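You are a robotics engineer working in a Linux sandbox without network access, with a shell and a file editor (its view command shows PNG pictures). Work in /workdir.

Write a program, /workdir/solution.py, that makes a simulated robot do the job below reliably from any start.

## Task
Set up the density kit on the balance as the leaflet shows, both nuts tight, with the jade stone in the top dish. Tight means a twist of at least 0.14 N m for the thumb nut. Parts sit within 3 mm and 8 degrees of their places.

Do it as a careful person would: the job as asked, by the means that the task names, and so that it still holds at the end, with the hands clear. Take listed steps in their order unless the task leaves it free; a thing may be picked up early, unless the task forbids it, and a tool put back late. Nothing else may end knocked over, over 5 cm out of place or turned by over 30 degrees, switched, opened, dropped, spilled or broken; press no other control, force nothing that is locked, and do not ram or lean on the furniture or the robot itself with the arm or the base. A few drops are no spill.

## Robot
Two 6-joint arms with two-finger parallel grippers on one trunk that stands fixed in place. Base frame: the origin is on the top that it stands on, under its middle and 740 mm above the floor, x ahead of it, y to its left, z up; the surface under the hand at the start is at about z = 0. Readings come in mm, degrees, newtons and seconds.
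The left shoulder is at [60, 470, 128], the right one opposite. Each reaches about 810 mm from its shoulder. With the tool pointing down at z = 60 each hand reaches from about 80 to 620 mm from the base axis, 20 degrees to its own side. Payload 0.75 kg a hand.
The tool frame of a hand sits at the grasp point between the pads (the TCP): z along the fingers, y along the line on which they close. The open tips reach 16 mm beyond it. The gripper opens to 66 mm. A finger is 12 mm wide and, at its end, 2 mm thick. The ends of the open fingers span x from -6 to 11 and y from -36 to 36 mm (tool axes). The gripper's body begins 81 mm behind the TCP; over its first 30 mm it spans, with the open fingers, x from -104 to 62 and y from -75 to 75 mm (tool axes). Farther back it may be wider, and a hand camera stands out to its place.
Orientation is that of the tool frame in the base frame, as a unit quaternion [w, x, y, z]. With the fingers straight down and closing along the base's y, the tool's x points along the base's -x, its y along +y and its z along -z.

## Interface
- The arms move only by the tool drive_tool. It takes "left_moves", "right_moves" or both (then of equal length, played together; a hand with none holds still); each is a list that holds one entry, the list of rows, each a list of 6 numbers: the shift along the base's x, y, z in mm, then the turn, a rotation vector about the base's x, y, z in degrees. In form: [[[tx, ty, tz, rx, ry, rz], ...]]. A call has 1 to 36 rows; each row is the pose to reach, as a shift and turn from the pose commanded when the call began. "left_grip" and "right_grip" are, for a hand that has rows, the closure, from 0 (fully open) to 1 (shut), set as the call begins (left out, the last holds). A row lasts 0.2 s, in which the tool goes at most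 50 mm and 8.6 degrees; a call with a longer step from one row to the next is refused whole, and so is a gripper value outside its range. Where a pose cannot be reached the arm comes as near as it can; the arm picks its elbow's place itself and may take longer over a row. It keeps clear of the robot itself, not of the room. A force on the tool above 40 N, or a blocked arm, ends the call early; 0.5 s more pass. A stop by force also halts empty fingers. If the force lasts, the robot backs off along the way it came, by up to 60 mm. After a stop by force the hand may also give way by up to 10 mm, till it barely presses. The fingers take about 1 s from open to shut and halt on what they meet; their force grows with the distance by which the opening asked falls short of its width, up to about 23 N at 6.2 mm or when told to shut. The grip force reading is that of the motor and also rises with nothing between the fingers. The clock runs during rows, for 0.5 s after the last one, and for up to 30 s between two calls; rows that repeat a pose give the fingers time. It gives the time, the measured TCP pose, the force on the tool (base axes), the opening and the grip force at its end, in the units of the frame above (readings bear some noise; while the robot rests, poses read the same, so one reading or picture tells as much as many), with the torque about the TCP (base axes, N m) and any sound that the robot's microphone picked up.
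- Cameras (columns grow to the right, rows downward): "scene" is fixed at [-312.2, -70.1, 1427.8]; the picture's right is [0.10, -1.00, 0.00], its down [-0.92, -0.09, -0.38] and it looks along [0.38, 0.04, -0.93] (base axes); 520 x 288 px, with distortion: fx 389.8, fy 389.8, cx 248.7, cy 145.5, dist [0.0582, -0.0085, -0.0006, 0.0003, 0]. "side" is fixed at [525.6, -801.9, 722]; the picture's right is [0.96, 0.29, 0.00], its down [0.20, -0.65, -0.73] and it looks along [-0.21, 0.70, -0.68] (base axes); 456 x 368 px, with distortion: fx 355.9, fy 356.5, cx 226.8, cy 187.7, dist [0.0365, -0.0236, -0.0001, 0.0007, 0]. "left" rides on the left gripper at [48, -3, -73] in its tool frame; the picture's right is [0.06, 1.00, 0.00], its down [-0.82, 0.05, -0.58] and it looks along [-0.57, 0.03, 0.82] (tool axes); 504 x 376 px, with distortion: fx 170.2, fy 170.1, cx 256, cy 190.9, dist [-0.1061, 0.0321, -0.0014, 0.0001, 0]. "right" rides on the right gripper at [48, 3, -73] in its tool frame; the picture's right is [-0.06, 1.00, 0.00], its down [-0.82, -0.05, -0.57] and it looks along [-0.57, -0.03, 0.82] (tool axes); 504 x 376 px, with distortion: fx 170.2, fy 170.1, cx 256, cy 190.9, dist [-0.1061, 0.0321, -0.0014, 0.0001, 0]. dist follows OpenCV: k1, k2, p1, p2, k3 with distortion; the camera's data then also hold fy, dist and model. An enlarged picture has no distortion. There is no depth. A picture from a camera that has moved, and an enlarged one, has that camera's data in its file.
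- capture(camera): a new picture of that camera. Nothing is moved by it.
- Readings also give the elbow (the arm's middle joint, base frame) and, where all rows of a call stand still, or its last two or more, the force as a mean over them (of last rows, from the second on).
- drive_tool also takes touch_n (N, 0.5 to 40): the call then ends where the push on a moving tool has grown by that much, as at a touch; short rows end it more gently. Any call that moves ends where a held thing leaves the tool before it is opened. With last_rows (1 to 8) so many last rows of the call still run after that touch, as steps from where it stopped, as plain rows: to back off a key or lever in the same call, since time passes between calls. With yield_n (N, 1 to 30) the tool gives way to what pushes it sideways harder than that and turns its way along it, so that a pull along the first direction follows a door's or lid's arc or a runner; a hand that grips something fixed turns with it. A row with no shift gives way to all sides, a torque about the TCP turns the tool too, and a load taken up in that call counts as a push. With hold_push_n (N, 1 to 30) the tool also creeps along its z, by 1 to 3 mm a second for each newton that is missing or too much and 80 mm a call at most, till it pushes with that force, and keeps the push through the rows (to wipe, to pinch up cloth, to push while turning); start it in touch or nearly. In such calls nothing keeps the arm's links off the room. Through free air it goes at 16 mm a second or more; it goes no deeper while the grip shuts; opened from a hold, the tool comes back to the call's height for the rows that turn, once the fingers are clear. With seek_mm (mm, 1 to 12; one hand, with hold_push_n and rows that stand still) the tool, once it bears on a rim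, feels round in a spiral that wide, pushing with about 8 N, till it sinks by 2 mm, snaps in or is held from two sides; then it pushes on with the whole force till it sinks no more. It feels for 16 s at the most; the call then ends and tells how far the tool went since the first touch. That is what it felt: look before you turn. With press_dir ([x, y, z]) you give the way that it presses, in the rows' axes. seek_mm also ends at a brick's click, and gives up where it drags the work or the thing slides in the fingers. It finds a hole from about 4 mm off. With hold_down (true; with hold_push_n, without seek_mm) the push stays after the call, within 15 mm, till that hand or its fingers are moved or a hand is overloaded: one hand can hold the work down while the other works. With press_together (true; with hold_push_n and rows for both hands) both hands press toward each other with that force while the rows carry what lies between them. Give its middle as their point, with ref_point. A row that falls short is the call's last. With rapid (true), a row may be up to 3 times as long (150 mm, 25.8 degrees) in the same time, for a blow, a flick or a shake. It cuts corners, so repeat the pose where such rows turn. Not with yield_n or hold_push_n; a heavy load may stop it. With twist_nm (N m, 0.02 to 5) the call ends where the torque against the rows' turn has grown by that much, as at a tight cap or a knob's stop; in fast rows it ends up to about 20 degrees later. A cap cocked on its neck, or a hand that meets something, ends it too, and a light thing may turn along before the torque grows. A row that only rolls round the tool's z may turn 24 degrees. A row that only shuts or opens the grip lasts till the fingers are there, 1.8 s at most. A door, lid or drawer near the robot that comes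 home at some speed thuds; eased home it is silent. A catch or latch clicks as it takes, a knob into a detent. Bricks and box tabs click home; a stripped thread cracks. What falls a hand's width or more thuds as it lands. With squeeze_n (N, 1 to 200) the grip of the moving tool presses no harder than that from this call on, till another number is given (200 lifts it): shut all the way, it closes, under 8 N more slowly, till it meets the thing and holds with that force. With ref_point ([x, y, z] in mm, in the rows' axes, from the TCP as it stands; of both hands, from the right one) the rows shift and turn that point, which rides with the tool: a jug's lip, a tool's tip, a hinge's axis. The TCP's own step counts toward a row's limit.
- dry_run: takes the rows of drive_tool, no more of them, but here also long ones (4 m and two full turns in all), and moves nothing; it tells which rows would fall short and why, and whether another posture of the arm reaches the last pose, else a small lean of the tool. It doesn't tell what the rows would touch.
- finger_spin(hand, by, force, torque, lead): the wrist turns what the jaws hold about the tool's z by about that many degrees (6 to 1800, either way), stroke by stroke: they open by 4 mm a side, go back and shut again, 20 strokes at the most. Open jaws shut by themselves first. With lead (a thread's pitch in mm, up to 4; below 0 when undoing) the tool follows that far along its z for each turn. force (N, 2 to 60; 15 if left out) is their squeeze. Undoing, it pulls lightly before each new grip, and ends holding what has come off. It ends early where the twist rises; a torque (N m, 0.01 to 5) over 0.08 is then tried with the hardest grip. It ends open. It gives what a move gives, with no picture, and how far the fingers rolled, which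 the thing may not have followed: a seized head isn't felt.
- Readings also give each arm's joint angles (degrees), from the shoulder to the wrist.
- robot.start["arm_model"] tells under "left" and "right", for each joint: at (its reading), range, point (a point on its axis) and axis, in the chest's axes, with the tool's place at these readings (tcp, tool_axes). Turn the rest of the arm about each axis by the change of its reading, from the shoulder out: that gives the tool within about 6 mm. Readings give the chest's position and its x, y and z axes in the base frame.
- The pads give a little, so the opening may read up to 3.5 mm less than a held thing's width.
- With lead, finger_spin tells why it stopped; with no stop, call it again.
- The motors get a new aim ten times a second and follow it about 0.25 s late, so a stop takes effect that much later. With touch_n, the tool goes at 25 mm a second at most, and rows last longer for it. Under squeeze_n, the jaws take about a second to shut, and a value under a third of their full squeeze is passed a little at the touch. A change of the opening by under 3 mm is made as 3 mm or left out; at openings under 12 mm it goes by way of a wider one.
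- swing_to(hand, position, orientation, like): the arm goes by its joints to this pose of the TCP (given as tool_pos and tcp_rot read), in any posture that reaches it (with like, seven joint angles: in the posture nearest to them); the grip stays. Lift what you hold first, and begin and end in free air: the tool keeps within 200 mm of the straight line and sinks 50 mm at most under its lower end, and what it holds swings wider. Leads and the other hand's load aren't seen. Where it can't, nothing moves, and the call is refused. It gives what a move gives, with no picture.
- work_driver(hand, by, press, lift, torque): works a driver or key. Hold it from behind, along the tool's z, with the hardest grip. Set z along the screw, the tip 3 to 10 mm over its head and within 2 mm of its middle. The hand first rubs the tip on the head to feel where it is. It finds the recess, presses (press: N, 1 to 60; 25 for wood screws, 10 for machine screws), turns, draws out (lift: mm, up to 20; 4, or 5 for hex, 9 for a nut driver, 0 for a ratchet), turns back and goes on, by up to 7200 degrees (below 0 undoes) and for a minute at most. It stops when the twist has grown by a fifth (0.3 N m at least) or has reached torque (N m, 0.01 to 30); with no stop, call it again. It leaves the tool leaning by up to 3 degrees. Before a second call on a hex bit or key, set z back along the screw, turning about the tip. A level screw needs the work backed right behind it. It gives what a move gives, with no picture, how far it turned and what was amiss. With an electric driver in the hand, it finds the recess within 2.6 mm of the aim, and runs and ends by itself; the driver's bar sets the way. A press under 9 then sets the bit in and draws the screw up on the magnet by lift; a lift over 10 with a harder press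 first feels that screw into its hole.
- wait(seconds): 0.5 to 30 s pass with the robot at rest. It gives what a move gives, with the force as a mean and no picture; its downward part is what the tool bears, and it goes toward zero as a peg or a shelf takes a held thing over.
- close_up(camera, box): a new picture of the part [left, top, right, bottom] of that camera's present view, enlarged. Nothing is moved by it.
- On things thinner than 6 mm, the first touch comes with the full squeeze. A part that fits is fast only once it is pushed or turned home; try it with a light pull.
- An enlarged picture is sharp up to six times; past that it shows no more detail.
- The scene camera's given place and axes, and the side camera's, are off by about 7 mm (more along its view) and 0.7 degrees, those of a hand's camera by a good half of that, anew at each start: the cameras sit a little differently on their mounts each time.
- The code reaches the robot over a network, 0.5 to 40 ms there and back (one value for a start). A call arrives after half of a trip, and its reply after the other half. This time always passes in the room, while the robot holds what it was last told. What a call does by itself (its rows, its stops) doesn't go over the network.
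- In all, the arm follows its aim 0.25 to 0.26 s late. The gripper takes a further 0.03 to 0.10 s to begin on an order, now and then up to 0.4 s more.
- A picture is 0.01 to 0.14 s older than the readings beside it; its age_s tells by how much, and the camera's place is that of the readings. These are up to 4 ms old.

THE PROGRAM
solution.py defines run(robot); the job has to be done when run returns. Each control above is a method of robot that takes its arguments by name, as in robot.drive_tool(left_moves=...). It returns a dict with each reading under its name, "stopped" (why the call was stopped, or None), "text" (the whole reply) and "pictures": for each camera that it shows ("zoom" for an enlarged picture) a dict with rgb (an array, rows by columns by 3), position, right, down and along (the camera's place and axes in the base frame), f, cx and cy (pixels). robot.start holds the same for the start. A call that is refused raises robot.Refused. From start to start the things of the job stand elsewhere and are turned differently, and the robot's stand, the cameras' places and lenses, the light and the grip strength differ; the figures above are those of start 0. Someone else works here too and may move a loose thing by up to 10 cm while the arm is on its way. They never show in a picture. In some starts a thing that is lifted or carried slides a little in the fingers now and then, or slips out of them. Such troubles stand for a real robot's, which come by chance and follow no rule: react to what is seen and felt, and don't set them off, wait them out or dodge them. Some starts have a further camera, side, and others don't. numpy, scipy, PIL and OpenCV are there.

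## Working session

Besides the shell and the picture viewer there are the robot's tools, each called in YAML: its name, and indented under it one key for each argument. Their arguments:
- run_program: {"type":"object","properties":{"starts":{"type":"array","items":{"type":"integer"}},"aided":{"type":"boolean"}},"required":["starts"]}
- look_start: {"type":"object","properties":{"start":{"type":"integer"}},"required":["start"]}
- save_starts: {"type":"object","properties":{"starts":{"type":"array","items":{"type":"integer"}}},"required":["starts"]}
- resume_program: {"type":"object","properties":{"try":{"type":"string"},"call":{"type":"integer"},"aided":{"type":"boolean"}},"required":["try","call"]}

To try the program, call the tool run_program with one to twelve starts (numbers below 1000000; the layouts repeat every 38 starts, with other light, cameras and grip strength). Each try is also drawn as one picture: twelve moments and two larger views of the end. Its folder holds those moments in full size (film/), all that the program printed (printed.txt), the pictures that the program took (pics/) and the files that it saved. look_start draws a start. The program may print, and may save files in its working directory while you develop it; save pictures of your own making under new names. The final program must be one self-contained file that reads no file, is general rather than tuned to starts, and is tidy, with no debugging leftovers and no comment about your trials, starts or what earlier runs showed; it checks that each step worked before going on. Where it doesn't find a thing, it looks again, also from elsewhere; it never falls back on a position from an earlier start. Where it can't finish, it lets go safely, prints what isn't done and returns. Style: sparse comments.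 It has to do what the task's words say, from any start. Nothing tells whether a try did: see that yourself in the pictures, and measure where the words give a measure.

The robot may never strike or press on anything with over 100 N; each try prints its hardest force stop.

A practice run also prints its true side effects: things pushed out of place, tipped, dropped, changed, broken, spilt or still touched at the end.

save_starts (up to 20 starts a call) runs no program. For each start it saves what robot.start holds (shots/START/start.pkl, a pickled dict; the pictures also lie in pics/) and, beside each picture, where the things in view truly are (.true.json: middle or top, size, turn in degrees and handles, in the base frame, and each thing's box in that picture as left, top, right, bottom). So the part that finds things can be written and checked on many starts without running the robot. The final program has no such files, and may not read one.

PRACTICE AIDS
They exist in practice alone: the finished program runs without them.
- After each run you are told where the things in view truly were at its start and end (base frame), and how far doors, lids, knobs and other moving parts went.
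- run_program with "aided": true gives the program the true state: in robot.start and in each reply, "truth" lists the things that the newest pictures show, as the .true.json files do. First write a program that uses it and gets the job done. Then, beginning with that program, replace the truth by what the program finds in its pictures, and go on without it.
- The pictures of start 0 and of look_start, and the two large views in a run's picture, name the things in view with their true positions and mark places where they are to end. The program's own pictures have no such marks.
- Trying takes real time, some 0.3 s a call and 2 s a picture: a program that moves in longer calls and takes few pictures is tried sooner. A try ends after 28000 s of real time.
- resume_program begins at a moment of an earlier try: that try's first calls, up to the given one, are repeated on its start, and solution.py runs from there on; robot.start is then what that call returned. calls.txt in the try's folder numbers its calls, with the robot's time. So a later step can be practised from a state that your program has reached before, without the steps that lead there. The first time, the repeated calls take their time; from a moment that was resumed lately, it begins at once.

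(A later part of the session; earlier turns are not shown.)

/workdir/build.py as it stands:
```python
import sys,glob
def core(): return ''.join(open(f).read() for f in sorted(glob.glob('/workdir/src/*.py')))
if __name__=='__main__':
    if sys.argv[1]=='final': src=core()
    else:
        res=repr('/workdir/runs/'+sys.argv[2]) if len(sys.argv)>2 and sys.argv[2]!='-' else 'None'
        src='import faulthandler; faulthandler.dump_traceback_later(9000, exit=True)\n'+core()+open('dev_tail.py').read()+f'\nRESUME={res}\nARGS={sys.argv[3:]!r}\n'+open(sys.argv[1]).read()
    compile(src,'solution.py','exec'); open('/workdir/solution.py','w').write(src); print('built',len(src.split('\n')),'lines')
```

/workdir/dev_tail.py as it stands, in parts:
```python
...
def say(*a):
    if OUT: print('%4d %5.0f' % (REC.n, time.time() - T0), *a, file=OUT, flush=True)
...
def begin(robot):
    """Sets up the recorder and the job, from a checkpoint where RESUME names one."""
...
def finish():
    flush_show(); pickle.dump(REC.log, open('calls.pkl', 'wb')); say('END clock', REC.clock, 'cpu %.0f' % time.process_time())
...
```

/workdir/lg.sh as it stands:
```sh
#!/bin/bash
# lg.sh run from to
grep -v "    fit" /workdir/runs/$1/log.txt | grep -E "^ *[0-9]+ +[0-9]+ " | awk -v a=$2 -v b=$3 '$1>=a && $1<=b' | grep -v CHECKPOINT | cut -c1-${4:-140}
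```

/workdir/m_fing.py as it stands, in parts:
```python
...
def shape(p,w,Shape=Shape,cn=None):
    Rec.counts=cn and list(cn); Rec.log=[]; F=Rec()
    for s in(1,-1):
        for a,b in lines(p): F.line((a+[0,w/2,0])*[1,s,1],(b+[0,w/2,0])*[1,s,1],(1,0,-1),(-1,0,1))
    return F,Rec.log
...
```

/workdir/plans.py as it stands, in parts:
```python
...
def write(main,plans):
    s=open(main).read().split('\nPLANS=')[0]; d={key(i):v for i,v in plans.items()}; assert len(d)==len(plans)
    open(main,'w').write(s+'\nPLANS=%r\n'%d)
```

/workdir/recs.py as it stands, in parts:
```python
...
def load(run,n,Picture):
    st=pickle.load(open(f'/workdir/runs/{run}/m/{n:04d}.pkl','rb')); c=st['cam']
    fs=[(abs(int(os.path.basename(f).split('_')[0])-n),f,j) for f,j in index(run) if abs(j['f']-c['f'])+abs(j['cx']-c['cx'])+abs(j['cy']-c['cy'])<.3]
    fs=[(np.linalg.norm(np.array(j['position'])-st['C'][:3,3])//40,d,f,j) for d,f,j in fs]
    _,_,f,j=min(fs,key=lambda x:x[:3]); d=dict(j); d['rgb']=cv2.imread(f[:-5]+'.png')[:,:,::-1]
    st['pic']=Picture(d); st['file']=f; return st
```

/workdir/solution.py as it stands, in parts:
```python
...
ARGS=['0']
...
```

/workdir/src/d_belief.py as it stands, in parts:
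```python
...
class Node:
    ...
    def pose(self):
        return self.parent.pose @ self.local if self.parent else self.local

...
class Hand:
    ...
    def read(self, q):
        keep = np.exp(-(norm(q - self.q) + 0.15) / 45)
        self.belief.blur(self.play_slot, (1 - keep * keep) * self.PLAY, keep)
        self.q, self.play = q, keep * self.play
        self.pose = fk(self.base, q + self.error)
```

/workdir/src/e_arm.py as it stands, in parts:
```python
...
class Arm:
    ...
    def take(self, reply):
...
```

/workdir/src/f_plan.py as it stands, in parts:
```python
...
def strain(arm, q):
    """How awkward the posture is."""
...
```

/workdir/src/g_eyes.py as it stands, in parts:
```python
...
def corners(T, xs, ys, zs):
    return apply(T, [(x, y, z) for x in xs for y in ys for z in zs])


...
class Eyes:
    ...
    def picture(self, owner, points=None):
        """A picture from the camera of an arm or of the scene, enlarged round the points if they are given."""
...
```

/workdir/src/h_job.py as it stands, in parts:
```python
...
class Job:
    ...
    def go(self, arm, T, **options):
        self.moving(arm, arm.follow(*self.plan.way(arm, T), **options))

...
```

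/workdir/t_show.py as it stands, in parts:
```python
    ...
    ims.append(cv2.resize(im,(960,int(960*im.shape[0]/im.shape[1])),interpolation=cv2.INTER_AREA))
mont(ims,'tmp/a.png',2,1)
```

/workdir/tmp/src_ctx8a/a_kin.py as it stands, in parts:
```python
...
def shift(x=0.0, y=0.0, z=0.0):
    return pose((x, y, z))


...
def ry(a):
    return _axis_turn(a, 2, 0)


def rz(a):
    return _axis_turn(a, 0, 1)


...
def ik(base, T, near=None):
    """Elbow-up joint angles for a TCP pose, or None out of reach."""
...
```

```bash
cd /workdir && python3 - <<'E'
import cv2,numpy as np
ims=[]
for f in ('06_560s','07_774s','08_957s','09_1121s','10_1383s','11_1562s'):
    im=cv2.imread(f'runs/016_start3/film/{f}.png'); h,w=im.shape[:2]
    c=im[int(.15*h):int(.65*h),int(.42*w):int(.75*w)]; c=cv2.resize(c,None,fx=480/c.shape[1],fy=480/c.shape[1],interpolation=cv2.INTER_CUBIC); cv2.putText(c,f,(5,20),0,.6,(0,0,255),2); ims.append(c)
cv2.imwrite('tmp/a.png',np.vstack([np.hstack(ims[:3]),np.hstack(ims[3:])]))
E
./lg.sh 016_start3 1405 1472 170
```

```text
1408  1702 settle> True [ 0.07 -0.32 -0.19  0.09  0.05  0.06]
1411  1708 settle> True [ 1.03  0.66 -0.14  0.15  0.02 -0.3 ]
1411  1708 close_on [ 0.23 -1.18  0.01  0.26 -0.13  0.18]
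1412  1710 close_on> width 31.1
1414  1715 insert right bar q [ 73.  15.  84. -41.  75.  85.]
1416  1729 see_seat> miss [-0.2   0.35] h 44.5 yaw 0.0 tilt 0.2 sd [0.5 0.3 0.4] F [3.0, 8.8, 2.0]
1417  1732 see_seat> miss [-0.15  0.11] h 44.4 yaw 0.0 tilt 0.2 sd [0.4 0.2 0.3] F [3.0, 8.8, 2.0]
1420  1744 see_seat> miss [0.31 0.68] h 24.8 yaw 0.1 tilt 0.2 sd [0.3 0.2 0.3] F [0.4, 1.5, 2.6]
1422  1753 see_seat> miss [ 0.08 -0.91] h 16.2 yaw -0.0 tilt 0.5 sd [0.3 0.2 0.3] F [0.6, 1.6, 2.6]
1426  1776 see_seat> miss [ 0.28 -0.7 ] h -0.2 yaw -0.1 tilt 0.2 sd [0.3 0.2 0.3] F [-0.3, 2.5, 4.9]
1426  1776 sink> -0.2
1430  1793 see_kit> frame [ 0.17  0.08 -0.27 -0.23 -0.65 -0.3 ]
1430  1793 confirm> bar [  -0.5    0.4    0.1    1.2   -0.2 -179.9]
1430  1793 === STEP (9, 'nut') clock 787.2
1443  1798 pick right nut tilt 0 q [ 81.   2. 132.  -0.  46.   6.]
1448  1810 settle> True [-0.36 -0.45 -0.87 -0.3   0.01 -0.09]
1451  1814 settle> True [ 0.23  0.21  0.05 -0.07  0.   -0.05]
1451  1814 close_on [-0.28 -0.17 -0.04  0.01  0.07  0.05]
1452  1816 close_on> width 20.4
1454  1822 insert right nut q [  62.   21.   64.   -1.   95. -131.]
1456  1837 see_seat> miss [0.47 0.28] h 29.8 yaw -0.0 tilt 0.2 sd [0.4 0.3 0.5] F [-3.7, -5.5, -3.5]
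1457  1839     CATCH UP frame 0.72 -> 0.85 n108 [ 0.05  0.02  0.09 -0.09  1.25  0.09]
1457  1839 see_seat> miss [-3.2   0.91] h 30.8 yaw -0.0 tilt 1.1 sd [0.3 0.2 0.5] F [-3.7, -5.5, -3.5]
1460  1851 see_seat> miss [0.09 0.22] h 10.9 yaw 0.0 tilt 0.1 sd [0.5 0.2 0.5] F [5.3, 9.0, 3.8]
1462  1861 see_seat> miss [ 0.45 -0.17] h 8.0 yaw 0.0 tilt 0.6 sd [0.5 0.2 0.4] F [4.2, 7.6, 6.0]
1464  1875 see_seat> miss [-0.09 -0.09] h 8.0 yaw 0.0 tilt 0.7 sd [0.6 0.3 0.4] F [4.3, 9.2, 7.1]
1466  1886 see_seat> miss [ 0.23 -0.16] h 7.8 yaw -0.0 tilt 0.6 sd [0.7 0.3 0.4] F [4.0, 7.7, 5.7]
1468  1899 see_seat> miss [-1.37  0.2 ] h 3.7 yaw -0.0 tilt 0.1 sd [0.7 0.3 0.4] F [6.1, 8.6, 3.2]
1470  1909     CATCH UP frame 0.74 -> 0.80 n80 [-0.12  0.03 -0.77  0.21 -0.56  0.65]
1470  1909 see_seat> miss [0.39 0.08] h 0.2 yaw -0.0 tilt 0.2 sd [0.3 0.1 0.4] F [5.5, 7.5, 2.9]
1470  1909 sink> 0.2
```

View /workdir/tmp/a.png

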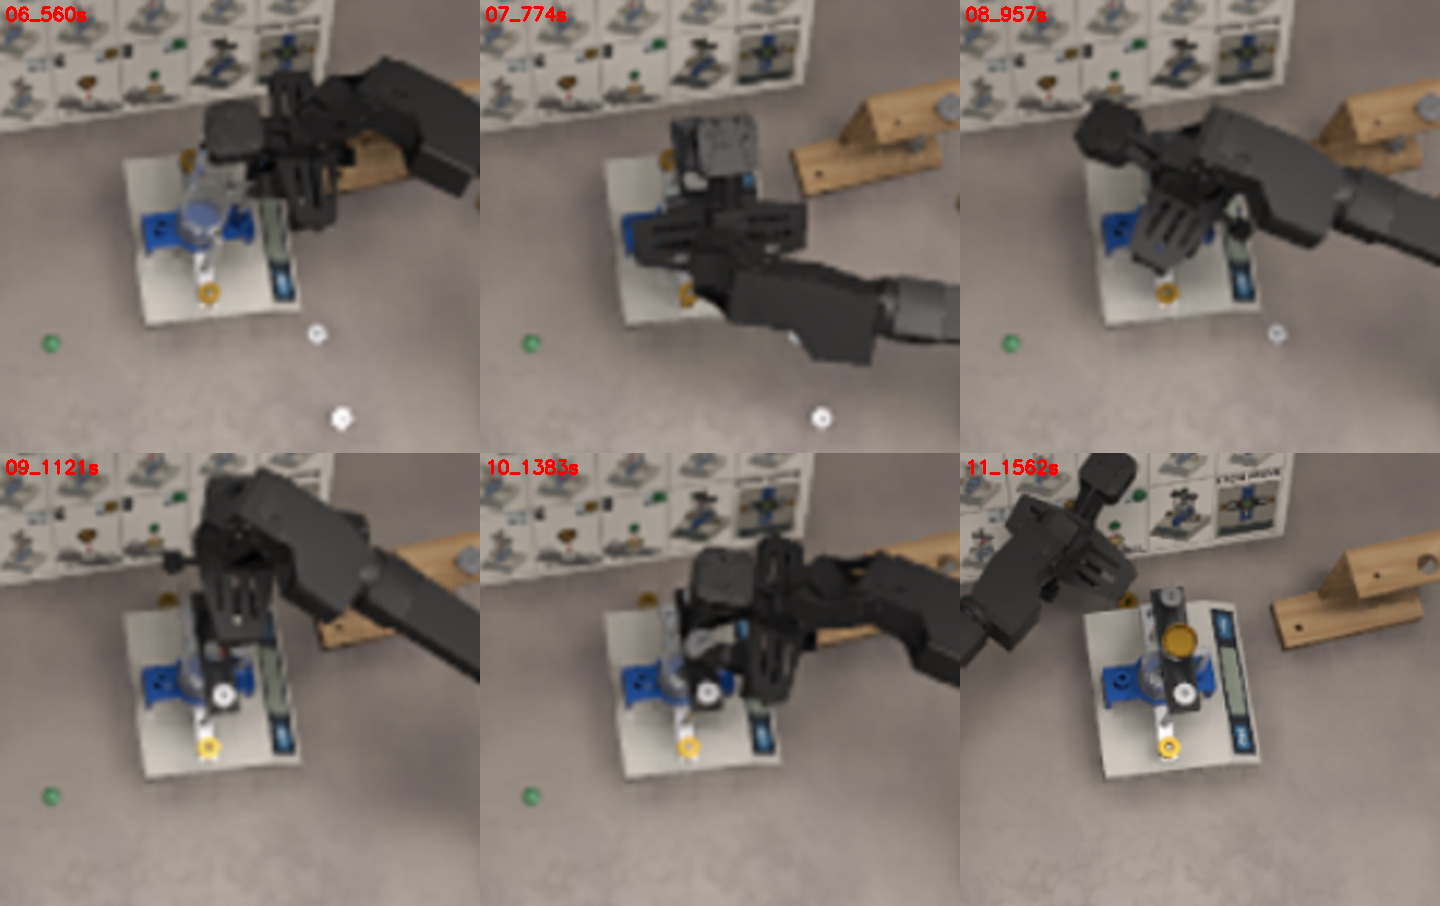

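```bash
cd /workdir && ls runs/016_start3/ck_* && grep -nE "^ *14(29|30|31) " runs/016_start3/calls.txt | cut -c1-150; head -3 runs/016_start3/calls.txt | cut -c1-200; wc -l runs/016_start3/calls.txt; cat > main_x.py <<'E'

def run(robot):
    job, st = begin(robot)
    L = pickle.load(open('/workdir/runs/016_start3/calls.pkl', 'rb'))
    left = job.arms[0]
    left.take([r for n, name, k, r in L if n <= 1430 and 'left_tool_pos' in r][-1])
    w = max((t for t in job.things if t.name == 'weight'), key=lambda t: t.pose[0, 3])
    p = w.pose[:3, 3] + (0, 0, 10)
    best = None
    for az in range(200, 340, 10):
        for tilt in (35, 50, 60):
            R = rz(az) @ ry(180 - tilt)
            T = pose(p) @ R @ ry(-12) @ shift(z=-290) @ ry(12) @ shift(-48, 0, 73)
            c = strain(left, ik(left.base, T)) - T[1, 3] / 20
            if best is None or c < best[0]: best = c, T
    say('view', best[0], best[1][:3, 3])
    job.go(left, best[1])
    pts = corners(pose(p), (-70, 50), (-30, 30), (-30, 30))
    for n, name, k, r in L:
        if 1430 < n <= 1557 and name == 'drive_tool':
            q = robot.drive_tool(**k)
            if n > 1456:
                pic = job.eyes.picture(left, pts)
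                im = cv2.cvtColor(pic.rgb, cv2.COLOR_RGB2BGR); cv2.putText(im, str(n), (4, 24), 0, .9, (0, 0, 255), 2); cv2.imwrite('v/%04d.jpg' % n, im)
                say(n, np.subtract(q['right_tool_pos'], r['right_tool_pos']), q['right_torque'], q['right_force'])
    finish()
E
python3 build.py main_x.py 016_start3/ck_9_1430.pkl 0
```

```text
runs/016_start3/ck_0_36.pkl
runs/016_start3/ck_10_1557.pkl
runs/016_start3/ck_11_1669.pkl
runs/016_start3/ck_12_1705.pkl
runs/016_start3/ck_13_1732.pkl
runs/016_start3/ck_13_1762.pkl
runs/016_start3/ck_13_1776.pkl
runs/016_start3/ck_1_75.pkl
runs/016_start3/ck_2_105.pkl
runs/016_start3/ck_3_149.pkl
runs/016_start3/ck_4_208.pkl
runs/016_start3/ck_5_245.pkl
runs/016_start3/ck_6_1052.pkl
runs/016_start3/ck_7_1181.pkl
runs/016_start3/ck_8_1244.pkl
runs/016_start3/ck_9_1430.pkl
1429:1429 787.2 s drive_tool
1430:1430 787.2 s close_up
1431:1431 789.0 s dry_run
1 2.4 s drive_tool
2 6.6 s drive_tool
3 6.6 s close_up
1800 runs/016_start3/calls.txt
built 2669 lines
```

resume_program:
  try: "016_start3"
  call: 1430

```text
start 3: the program ran to its end; ended at 1041 s after 181 calls; force stops 0; side effects: none; picture: runs/017_start3/film.png
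truly, at the start (base frame, mm): density balance middle [344.0, -85.0, 32.0], turned -2.0 degrees; dust collar middle [236.0, -316.0, 5.0], turned 26.0 degrees; weighing frame middle [334.0, 157.0, 76.0], turned -88.0 degrees; counterweight middle [229.0, 70.0, 6.0], turned 33.0 degrees; counterweight middle [504.0, -313.0, 6.0], turned 107.0 degrees; beaker bridge middle [180.0, 247.0, 28.0], turned 87.0 degrees; small beaker middle [403.0, 188.0, 35.0], turned -163.0 degrees; thermometer post middle [138.0, 30.0, 5.0], turned 35.0 degrees; thermometer middle [406.0, -309.0, 102.0], turned -86.0 degrees; cross bar middle [261.0, 396.0, 5.0], turned -171.0 degrees; basket hanger middle [410.0, -366.0, 86.0], turned -86.0 degrees; weighing dish middle [336.0, -424.0, 9.0], turned -60.0 degrees; jade stone middle [249.0, 120.0, 7.0], turned 162.0 degrees; thumb nut middle [212.0, -187.0, 7.0], turned -179.0 degrees; thumb nut middle [111.0, -194.0, 7.0], turned -126.0 degrees; leaflet middle [619.0, -50.0, 133.0], turned -90.0 degrees
truly, at the end (base frame, mm): density balance middle [344.0, -85.0, 32.0], turned -2.0 degrees; dust collar middle [345.0, -65.0, 47.0], turned 53.0 degrees; weighing frame middle [345.0, -65.0, 129.0], turned 176.0 degrees; counterweight middle [423.0, -70.0, 71.0], turned 165.0 degrees; counterweight middle [266.0, -60.0, 71.0], turned -30.0 degrees; beaker bridge middle [345.0, -65.0, 64.0], turned 178.0 degrees; small beaker middle [344.0, -66.0, 110.0], turned -135.0 degrees; thermometer post middle [344.0, -95.0, 114.0], turned -2.0 degrees; thermometer middle [344.0, -83.0, 127.0], turned -46.0 degrees; cross bar middle [345.0, -66.0, 187.0], turned -3.0 degrees; basket hanger middle [410.0, -366.0, 86.0], turned -86.0 degrees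; weighing dish middle [336.0, -424.0, 9.0], turned -60.0 degrees; jade stone middle [249.0, 120.0, 7.0], turned 162.0 degrees; thumb nut middle [212.0, -187.0, 7.0], turned -179.0 degrees; thumb nut middle [295.0, -62.0, 199.0], turned -32.0 degrees; leaflet middle [619.0, -50.0, 133.0], turned -90.0 degrees
```

```bash
cd /workdir && tail -32 runs/017_start3/log.txt | cut -c1-140 && python3 - <<'E'
import cv2,glob,numpy as np
fs=sorted(glob.glob('/workdir/runs/017_start3/v/*.jpg')); print(len(fs))
fs=fs[:14:2]+fs[14:-13:6]+fs[-13:]
ims=[cv2.resize(cv2.imread(f),(302,226)) for f in fs]
while len(ims)%5: ims.append(ims[0]*0)
cv2.imwrite('tmp/a.png',np.vstack([np.hstack(ims[i:i+5]) for i in range(0,len(ims),5)]))
E
```

```text
1487  1371 1523 [-0.2  0.1 -0.4] [-0.15, 0.04, -0.04] [4.0, 7.0, 0.6]
1488  1374 1525 [ 0.3  0.6 -0.3] [-0.17, 0.19, 0.04] [5.2, 8.5, 0.4]
1489  1392 1526 [-0.2  0.1 -0.1] [0.14, -0.17, 0.04] [-4.6, -8.0, -0.1]
1490  1409 1527 [ 0.1 -0.3 -0.2] [0.23, -0.05, 0.04] [1.8, 0.9, -0.6]
1491  1415 1528 [ 0.   0.2 -0.4] [0.24, 0.07, 0.06] [2.0, 1.7, 0.2]
1492  1419 1529 [ 0.   0.2 -0.4] [-0.06, 0.0, 0.02] [1.6, 2.8, 0.4]
1493  1422 1530 [-0.1  0.2 -0.4] [-0.03, 0.02, 0.01] [0.4, 2.6, 0.6]
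1494  1426 1531 [-0.1  0.1 -0.5] [0.11, 0.04, 0.0] [-4.2, -8.0, -4.5]
1495  1430 1532 [-0.4  0.4  0.5] [-0.13, 0.12, 0.0] [5.3, 9.1, 3.6]
1496  1432 1533 [-0.3  0.1  0.1] [-0.21, 0.09, -0.06] [5.1, 9.2, 3.6]
1497  1436 1535 [-0.2 -0.5 -0.1] [0.19, -0.06, -0.02] [0.5, -0.8, 0.9]
1498  1457 1536 [-0.3 -0.5 -0.1] [0.0, -0.14, 0.04] [-5.1, -8.7, -0.2]
1499  1479 1537 [0.8 0.1 0.4] [0.15, -0.04, 0.02] [4.5, 4.7, 0.0]
1500  1487 1538 [0.9 0.3 0. ] [0.26, -0.09, 0.05] [2.3, 2.5, 0.0]
1501  1492 1539 [0.9 0.3 0. ] [-0.02, 0.08, 0.05] [2.2, 4.3, 0.7]
1502  1495 1540 [0.9 0.2 0. ] [-0.1, 0.01, -0.01] [3.7, 4.7, 1.7]
1503  1502 1541 [-0.2  0.1 -0.2] [0.02, -0.09, -0.02] [-5.0, -9.2, -4.1]
1504  1507 1542 [ 0.8  0.3 -0.8] [0.06, 0.03, -0.03] [3.9, 5.8, 2.0]
1505  1508 1543 [-0.3  0.2 -0.5] [-0.2, 0.09, -0.05] [5.7, 9.7, 3.6]
1506  1512 1545 [-0.1  1.  -0.4] [-0.1, 0.19, 0.0] [3.1, 7.7, 0.3]
1507  1523 1546 [-0.1 -0.7 -0.2] [-0.12, 0.0, -0.03] [-2.3, -4.5, -0.2]
1508  1532 1547 [ 0.2  0.1 -0.7] [-0.19, -0.01, 0.05] [-0.3, -1.5, 1.7]
1509  1544 1548 [ 0.4 -0.2 -0.1] [-0.21, -0.05, 0.0] [0.6, 1.0, 6.4]
1510  1555 1549 [ 0.4 -0.8 -0.2] [-0.07, -0.12, -0.03] [-3.2, -5.6, -0.6]
1511  1564 1550 [ 0.1 -0.7 -0.5] [0.03, -0.09, 0.01] [-4.7, -8.3, -0.2]
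1512  1575 1551 [ 0.3 -0.7 -0.1] [-0.12, -0.08, 0.04] [-1.3, -4.2, 0.6]
1513  1585 1552 [ 0.4 -1.  -0.1] [-0.1, -0.07, 0.03] [-1.1, -4.5, -0.9]
1514  1592 1553 [ 0.3 -1.2  0. ] [-0.25, 0.02, -0.04] [1.4, 0.9, 2.6]
1515  1597 1554 [ 0.4 -1.2  0. ] [0.2, -0.09, 0.0] [-3.3, -8.1, -2.7]
1516  1601 1555 [ 0.8 -1.1  0.6] [0.14, -0.08, 0.0] [-3.4, -5.0, -4.6]
1517  1604 1556 [-0.1 -1.1  0.1] [0.18, -0.05, -0.01] [-5.3, -9.3, -5.2]
1517  1604 END clock 792.3 cpu 3
86
```

View /workdir/tmp/a.png

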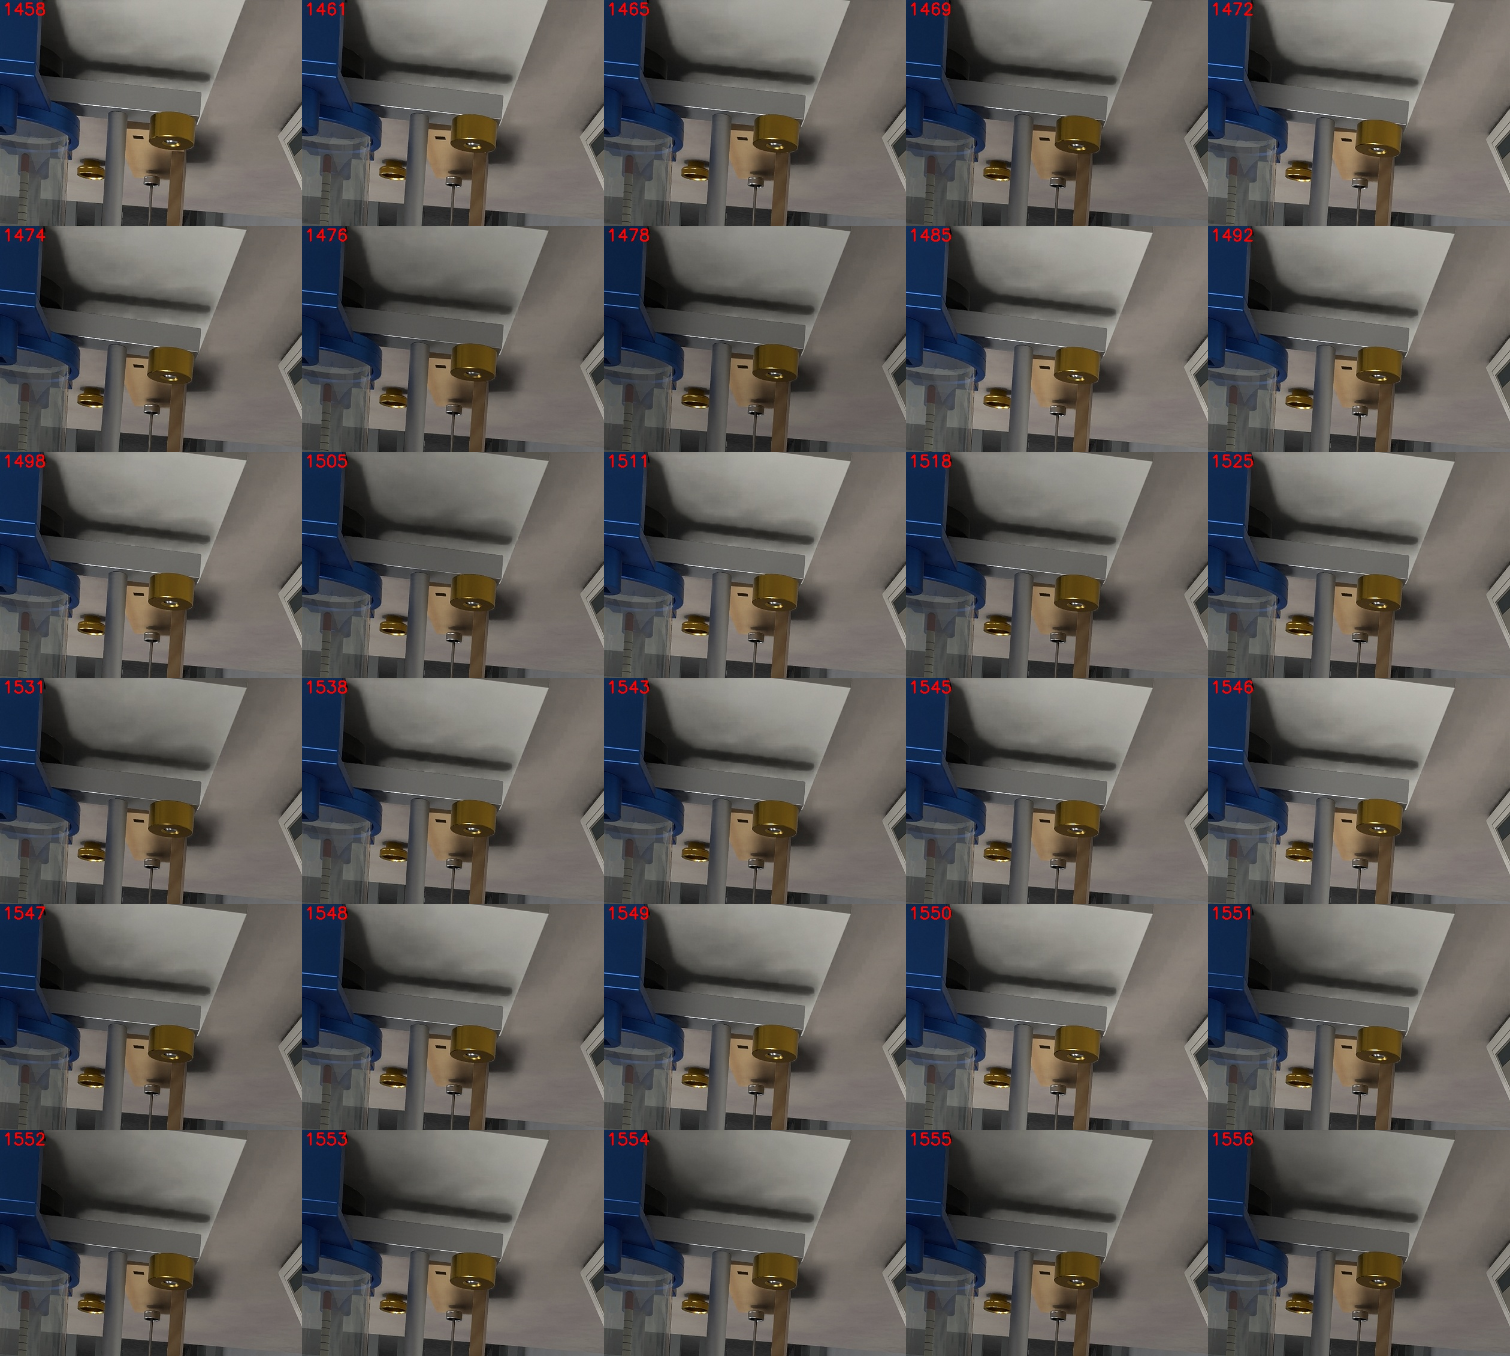

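```bash
cd /workdir && sed -i 's/if 1430 < n <= 1557 and/if int(ARGS[0]) < n <= 1557 and/' main_x.py && python3 - <<'E'
s=open('/workdir/main_x.py').read()
s=s.replace("    for n, name, k, r in L:\n        if int","    pic = job.eyes.picture(left, pts); cv2.imwrite('v/0000.jpg', pic.rgb[..., ::-1])\n    for n, name, k, r in L:\n        if int")
open('/workdir/main_x.py','w').write(s)
E
python3 build.py main_x.py 016_start3/ck_9_1430.pkl 1552
```

```text
built 2670 lines
```

resume_program:
  try: "016_start3"
  call: 1552

```text
start 3: the program ran to its end; ended at 1058 s after 10 calls; force stops 0; side effects: none; picture: runs/018_start3/film.png
truly, at the start (base frame, mm): density balance middle [344.0, -85.0, 32.0], turned -2.0 degrees; dust collar middle [236.0, -316.0, 5.0], turned 26.0 degrees; weighing frame middle [334.0, 157.0, 76.0], turned -88.0 degrees; counterweight middle [229.0, 70.0, 6.0], turned 33.0 degrees; counterweight middle [504.0, -313.0, 6.0], turned 107.0 degrees; beaker bridge middle [180.0, 247.0, 28.0], turned 87.0 degrees; small beaker middle [403.0, 188.0, 35.0], turned -163.0 degrees; thermometer post middle [138.0, 30.0, 5.0], turned 35.0 degrees; thermometer middle [406.0, -309.0, 102.0], turned -86.0 degrees; cross bar middle [261.0, 396.0, 5.0], turned -171.0 degrees; basket hanger middle [410.0, -366.0, 86.0], turned -86.0 degrees; weighing dish middle [336.0, -424.0, 9.0], turned -60.0 degrees; jade stone middle [249.0, 120.0, 7.0], turned 162.0 degrees; thumb nut middle [212.0, -187.0, 7.0], turned -179.0 degrees; thumb nut middle [111.0, -194.0, 7.0], turned -126.0 degrees; leaflet middle [619.0, -50.0, 133.0], turned -90.0 degrees
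truly, at the end (base frame, mm): density balance middle [344.0, -85.0, 32.0], turned -2.0 degrees; dust collar middle [345.0, -65.0, 47.0], turned 53.0 degrees; weighing frame middle [340.0, -65.0, 129.0], turned 178.0 degrees; counterweight middle [467.0, -55.0, 6.0], turned 96.0 degrees; counterweight middle [265.0, -62.0, 67.0], turned -28.0 degrees; beaker bridge middle [344.0, -65.0, 64.0], turned 178.0 degrees; small beaker middle [344.0, -66.0, 110.0], turned -135.0 degrees; thermometer post middle [344.0, -95.0, 114.0], turned -2.0 degrees; thermometer middle [344.0, -83.0, 127.0], turned -46.0 degrees; cross bar middle [336.0, -65.0, 187.0], turned -2.0 degrees; basket hanger middle [410.0, -366.0, 86.0], turned -86.0 degrees; weighing dish middle [336.0, -424.0, 9.0], turned -60.0 degrees; jade stone middle [249.0, 120.0, 7.0], turned 162.0 degrees; thumb nut middle [212.0, -187.0, 7.0], turned -179.0 degrees; thumb nut middle [286.0, -63.0, 196.0], turned -28.0 degrees; leaflet middle [619.0, -50.0, 133.0], turned -90.0 degrees
```

```bash
cd /workdir && tail -7 runs/018_start3/log.txt | cut -c1-140 && python3 - <<'E'
import cv2,glob,numpy as np
fs=sorted(glob.glob('/workdir/runs/018_start3/v/*.jpg')); print(len(fs))
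ims=[cv2.resize(cv2.imread(f),(504,376)) for f in fs]
while len(ims)%3: ims.append(ims[0]*0)
cv2.imwrite('tmp/a.png',np.vstack([np.hstack(ims[i:i+3]) for i in range(0,len(ims),3)]))
E
```

```text
1430   666 view -5.046118960970202 [418.58 119.17 169.8 ]
1433   693 1553 [0.3 0.  0.4] [-0.29, 0.06, 0.03] [1.8, 3.5, 5.1]
1434   698 1554 [ 0.4 -0.1  0.4] [0.15, -0.05, -0.02] [-2.7, -4.7, -0.3]
1435   703 1555 [0.4 0.  0.5] [0.14, -0.08, -0.01] [-0.5, -1.3, -2.1]
1436   707 1556 [ 0.5 -0.2  0.1] [0.23, -0.1, 0.03] [-4.8, -9.5, -4.7]
1436   707 END clock 1052.2 cpu 1
5
```

View /workdir/tmp/a.png

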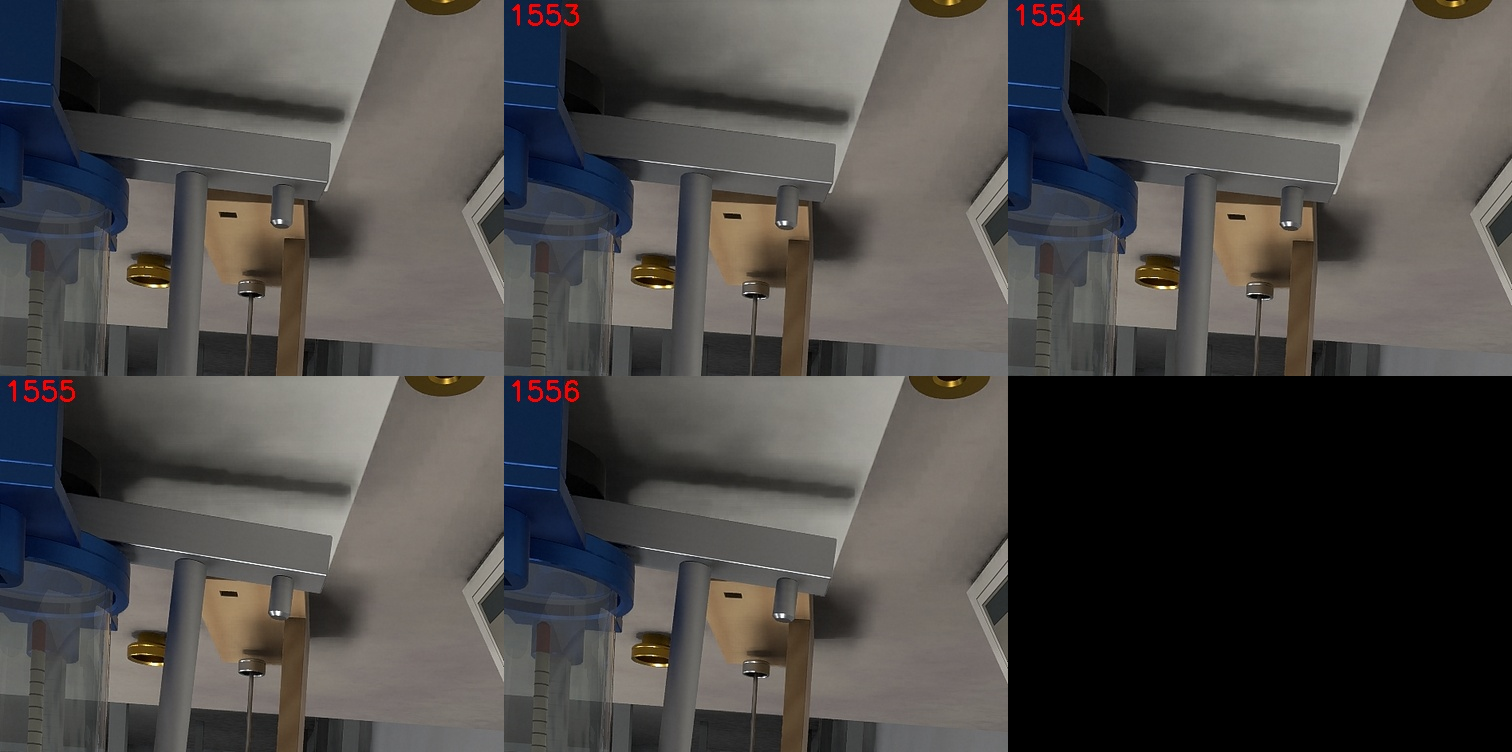

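```bash
cd /workdir && python3 build.py main_x.py 016_start3/ck_9_1430.pkl 1549; sed -n '/class Thing/,/^class /p' src/d_belief.py | head -60
```

```text
built 2670 lines
class Thing(Node):
    def __init__(self, belief, name):
        super().__init__(belief, None, np.eye(4), np.eye(6))
        self.name, self.kind = name, KINDS[name]
        self.shape, self.located, self.fell, self.turned, self.firm = self.kind.shape, False, False, 0.0, 0

    @property
    def tight(self):
        """Whether a nut has borne the full twist twice."""
        return self.firm > 1

    @property
    def found(self):
        return self.located and (not isinstance(self.parent, Thing) or self.parent.found)

    @property
    def root(self):
        return self.parent.root if isinstance(self.parent, Thing) else self

    @property
    def middle(self):
        return apply(self.pose, np.mean(self.shape.skin()[1:], axis=0))

    def turns(self):
        """The turns about the vertical that leave it looking the same."""
        return self.kind.turns[:None if abs(self.pose[2, 2]) > 0.9 else 1]

    def relabel(self, S):
        J = np.zeros((6, len(self.belief.P)))
        J[:, self.slot] = adjoint(inv(S))
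        self.belief.rewrite(self.slot, J)
        self.local = self.local @ S

    def rides_on(self, node):
        return self.parent is node or isinstance(self.parent, Thing) and self.parent.rides_on(node)


class Hand:
```

resume_program:
  try: "016_start3"
  call: 1549

```text
start 3: the program ran to its end; ended at 1058 s after 16 calls; force stops 0; side effects: none; picture: runs/019_start3/film.png
truly, at the start (base frame, mm): density balance middle [344.0, -85.0, 32.0], turned -2.0 degrees; dust collar middle [236.0, -316.0, 5.0], turned 26.0 degrees; weighing frame middle [334.0, 157.0, 76.0], turned -88.0 degrees; counterweight middle [229.0, 70.0, 6.0], turned 33.0 degrees; counterweight middle [504.0, -313.0, 6.0], turned 107.0 degrees; beaker bridge middle [180.0, 247.0, 28.0], turned 87.0 degrees; small beaker middle [403.0, 188.0, 35.0], turned -163.0 degrees; thermometer post middle [138.0, 30.0, 5.0], turned 35.0 degrees; thermometer middle [406.0, -309.0, 102.0], turned -86.0 degrees; cross bar middle [261.0, 396.0, 5.0], turned -171.0 degrees; basket hanger middle [410.0, -366.0, 86.0], turned -86.0 degrees; weighing dish middle [336.0, -424.0, 9.0], turned -60.0 degrees; jade stone middle [249.0, 120.0, 7.0], turned 162.0 degrees; thumb nut middle [212.0, -187.0, 7.0], turned -179.0 degrees; thumb nut middle [111.0, -194.0, 7.0], turned -126.0 degrees; leaflet middle [619.0, -50.0, 133.0], turned -90.0 degrees
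truly, at the end (base frame, mm): density balance middle [344.0, -85.0, 32.0], turned -2.0 degrees; dust collar middle [345.0, -65.0, 47.0], turned 53.0 degrees; weighing frame middle [345.0, -65.0, 129.0], turned 176.0 degrees; counterweight middle [423.0, -70.0, 71.0], turned -114.0 degrees; counterweight middle [266.0, -60.0, 71.0], turned -28.0 degrees; beaker bridge middle [345.0, -65.0, 64.0], turned 178.0 degrees; small beaker middle [344.0, -66.0, 110.0], turned -135.0 degrees; thermometer post middle [344.0, -95.0, 114.0], turned -2.0 degrees; thermometer middle [344.0, -83.0, 127.0], turned -46.0 degrees; cross bar middle [344.0, -65.0, 187.0], turned -4.0 degrees; basket hanger middle [410.0, -366.0, 86.0], turned -86.0 degrees; weighing dish middle [336.0, -424.0, 9.0], turned -60.0 degrees; jade stone middle [249.0, 120.0, 7.0], turned 162.0 degrees; thumb nut middle [212.0, -187.0, 7.0], turned -179.0 degrees; thumb nut middle [295.0, -61.0, 198.0], turned -30.0 degrees; leaflet middle [619.0, -50.0, 133.0], turned -90.0 degrees
```

```bash
cd /workdir && tail -9 runs/019_start3/log.txt | cut -c1-140 && python3 - <<'E'
import cv2,glob,numpy as np
fs=sorted(glob.glob('/workdir/runs/019_start3/v/*.jpg')); print(len(fs))
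ims=[cv2.resize(cv2.imread(f),(378,282)) for f in fs]
while len(ims)%4: ims.append(ims[0]*0)
cv2.imwrite('tmp/a.png',np.vstack([np.hstack(ims[i:i+4]) for i in range(0,len(ims),4)]))
E
for r in runs/015_* runs/016_*; do echo -n "$r: "; awk '/swivel>/{t=$8; l[++n]=t} /confirm> nut/{printf "[%s %s %s %s] ", l[n-3], l[n-2], l[n-1], l[n]}' $r/log.txt; grep -m1 -o "grip [23][0-9.]*" $r/log.txt; echo; done | grep -v '^$'
```

```text
1430   632 view -5.046118960970202 [418.58 119.17 169.8 ]
1433   667 1550 [-0.2  0.6 -0.1] [-0.11, -0.09, 0.12] [-0.8, -1.5, 2.3]
1434   677 1551 [0.  0.4 0. ] [-0.29, -0.03, 0.26] [1.3, 0.3, 4.5]
1435   686 1552 [0.  0.3 0. ] [-0.2, -0.07, 0.23] [1.8, 0.8, 4.0]
1436   691 1553 [-0.1  0.1  0. ] [-0.3, 0.05, -0.02] [4.8, 7.9, 8.9]
1437   695 1554 [ 0.   0.  -0.1] [0.2, -0.06, -0.06] [-1.2, -3.6, -0.7]
1438   698 1555 [0.  0.1 0. ] [0.14, -0.11, 0.04] [-0.4, -2.1, -2.7]
1439   700 1556 [ 0.3 -0.7  0.3] [0.16, -0.15, -0.04] [-4.4, -9.0, -5.2]
1439   700 END clock 1046.2 cpu 1
8
runs/015_start0: [0.17 0.09 0.08 0.26] [0.17 0.06 0.08 0.21] grip 23.1
runs/015_start1: [0.06 0.05 0.22 0.26] [0.16 0.11 0.34 0.29] grip 33.1
runs/015_start10: [0.17 0.12 0.26 0.30] [0.15 0.16 0.23 0.31] grip 27.9
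runs/015_start11: [0.05 0.19 0.25 0.31] [0.19 0.12 0.03 0.22] grip 26.4
runs/015_start12: 
runs/015_start16: 
runs/015_start18: [0.13 0.14 0.21 0.26] [0.12 0.11 0.34 0.35] grip 32.9
runs/015_start2: [0.01 0.07 0.26 0.26] [0.03 0.12 0.30 0.27] grip 32.9
runs/015_start5: 
runs/015_start6: [0.06 0.11 0.27 0.30] [0.02 0.16 0.29 0.29] grip 32.8
runs/015_start7: [0.07 0.12 0.25 0.29] [0.15 0.10 0.17 0.30] grip 24.4
runs/015_start9: [0.04 0.09 0.32 0.32] [0.01 0.13 0.29 0.28] grip 32.6
runs/016_start12: [0.00 0.07 0.23 0.28] [0.06 0.17 0.26 0.30] grip 33.1
runs/016_start16: [0.13 0.11 0.30 0.33] [0.01 0.11 0.25 0.32] grip 33.2
runs/016_start3: [0.04 0.12 0.27 0.36] [0.17 0.13 0.23 0.32] grip 31.6
runs/016_start5: [0.23 0.20 -0.03 0.31] [0.16 0.16 0.22 0.33] grip 30.9
```

View /workdir/tmp/a.png

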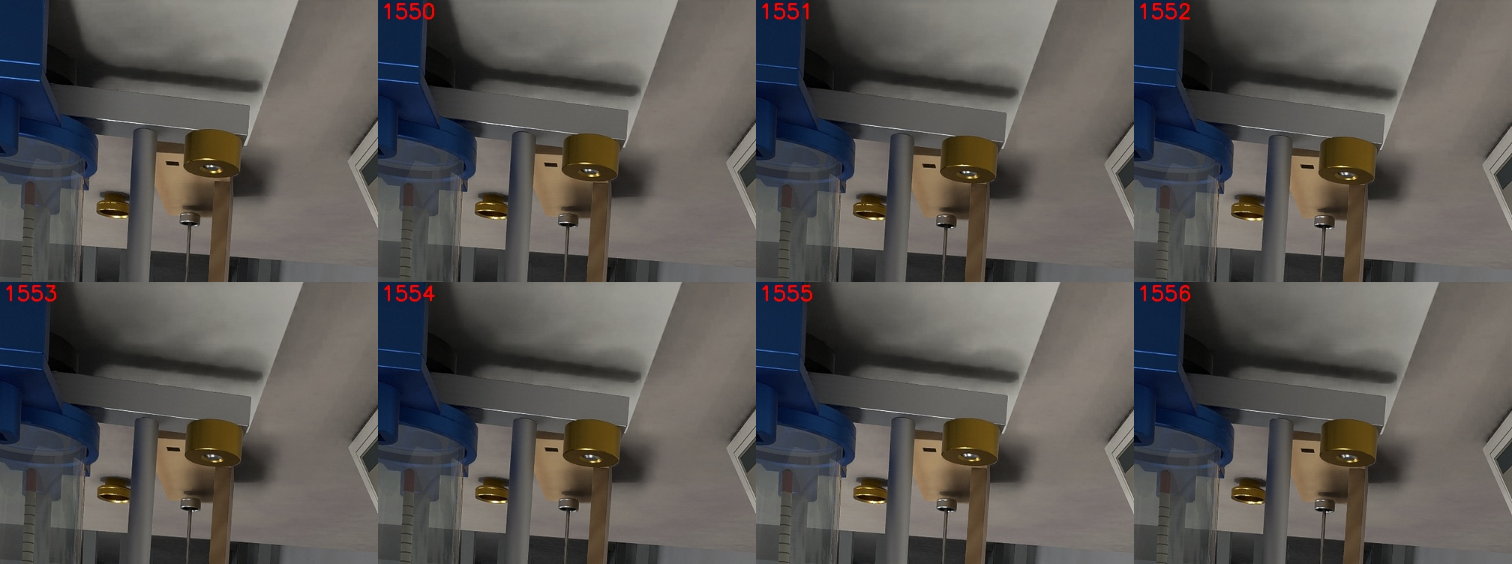

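```bash
cd /workdir && cat > main_x.py <<'E'

def run(robot):
    L = pickle.load(open('/workdir/runs/016_start3/calls.pkl', 'rb'))
    for n, name, k, r in L:
        if 1549 < n <= int(ARGS[0]) and name == 'drive_tool':
            q = robot.drive_tool(**k)
            print(n, q['right_torque'], q['right_force'], q['right_grip_width'], q['right_joint angles'])
E
python3 build.py main_x.py - 1550
```

```text
built 2650 lines
```

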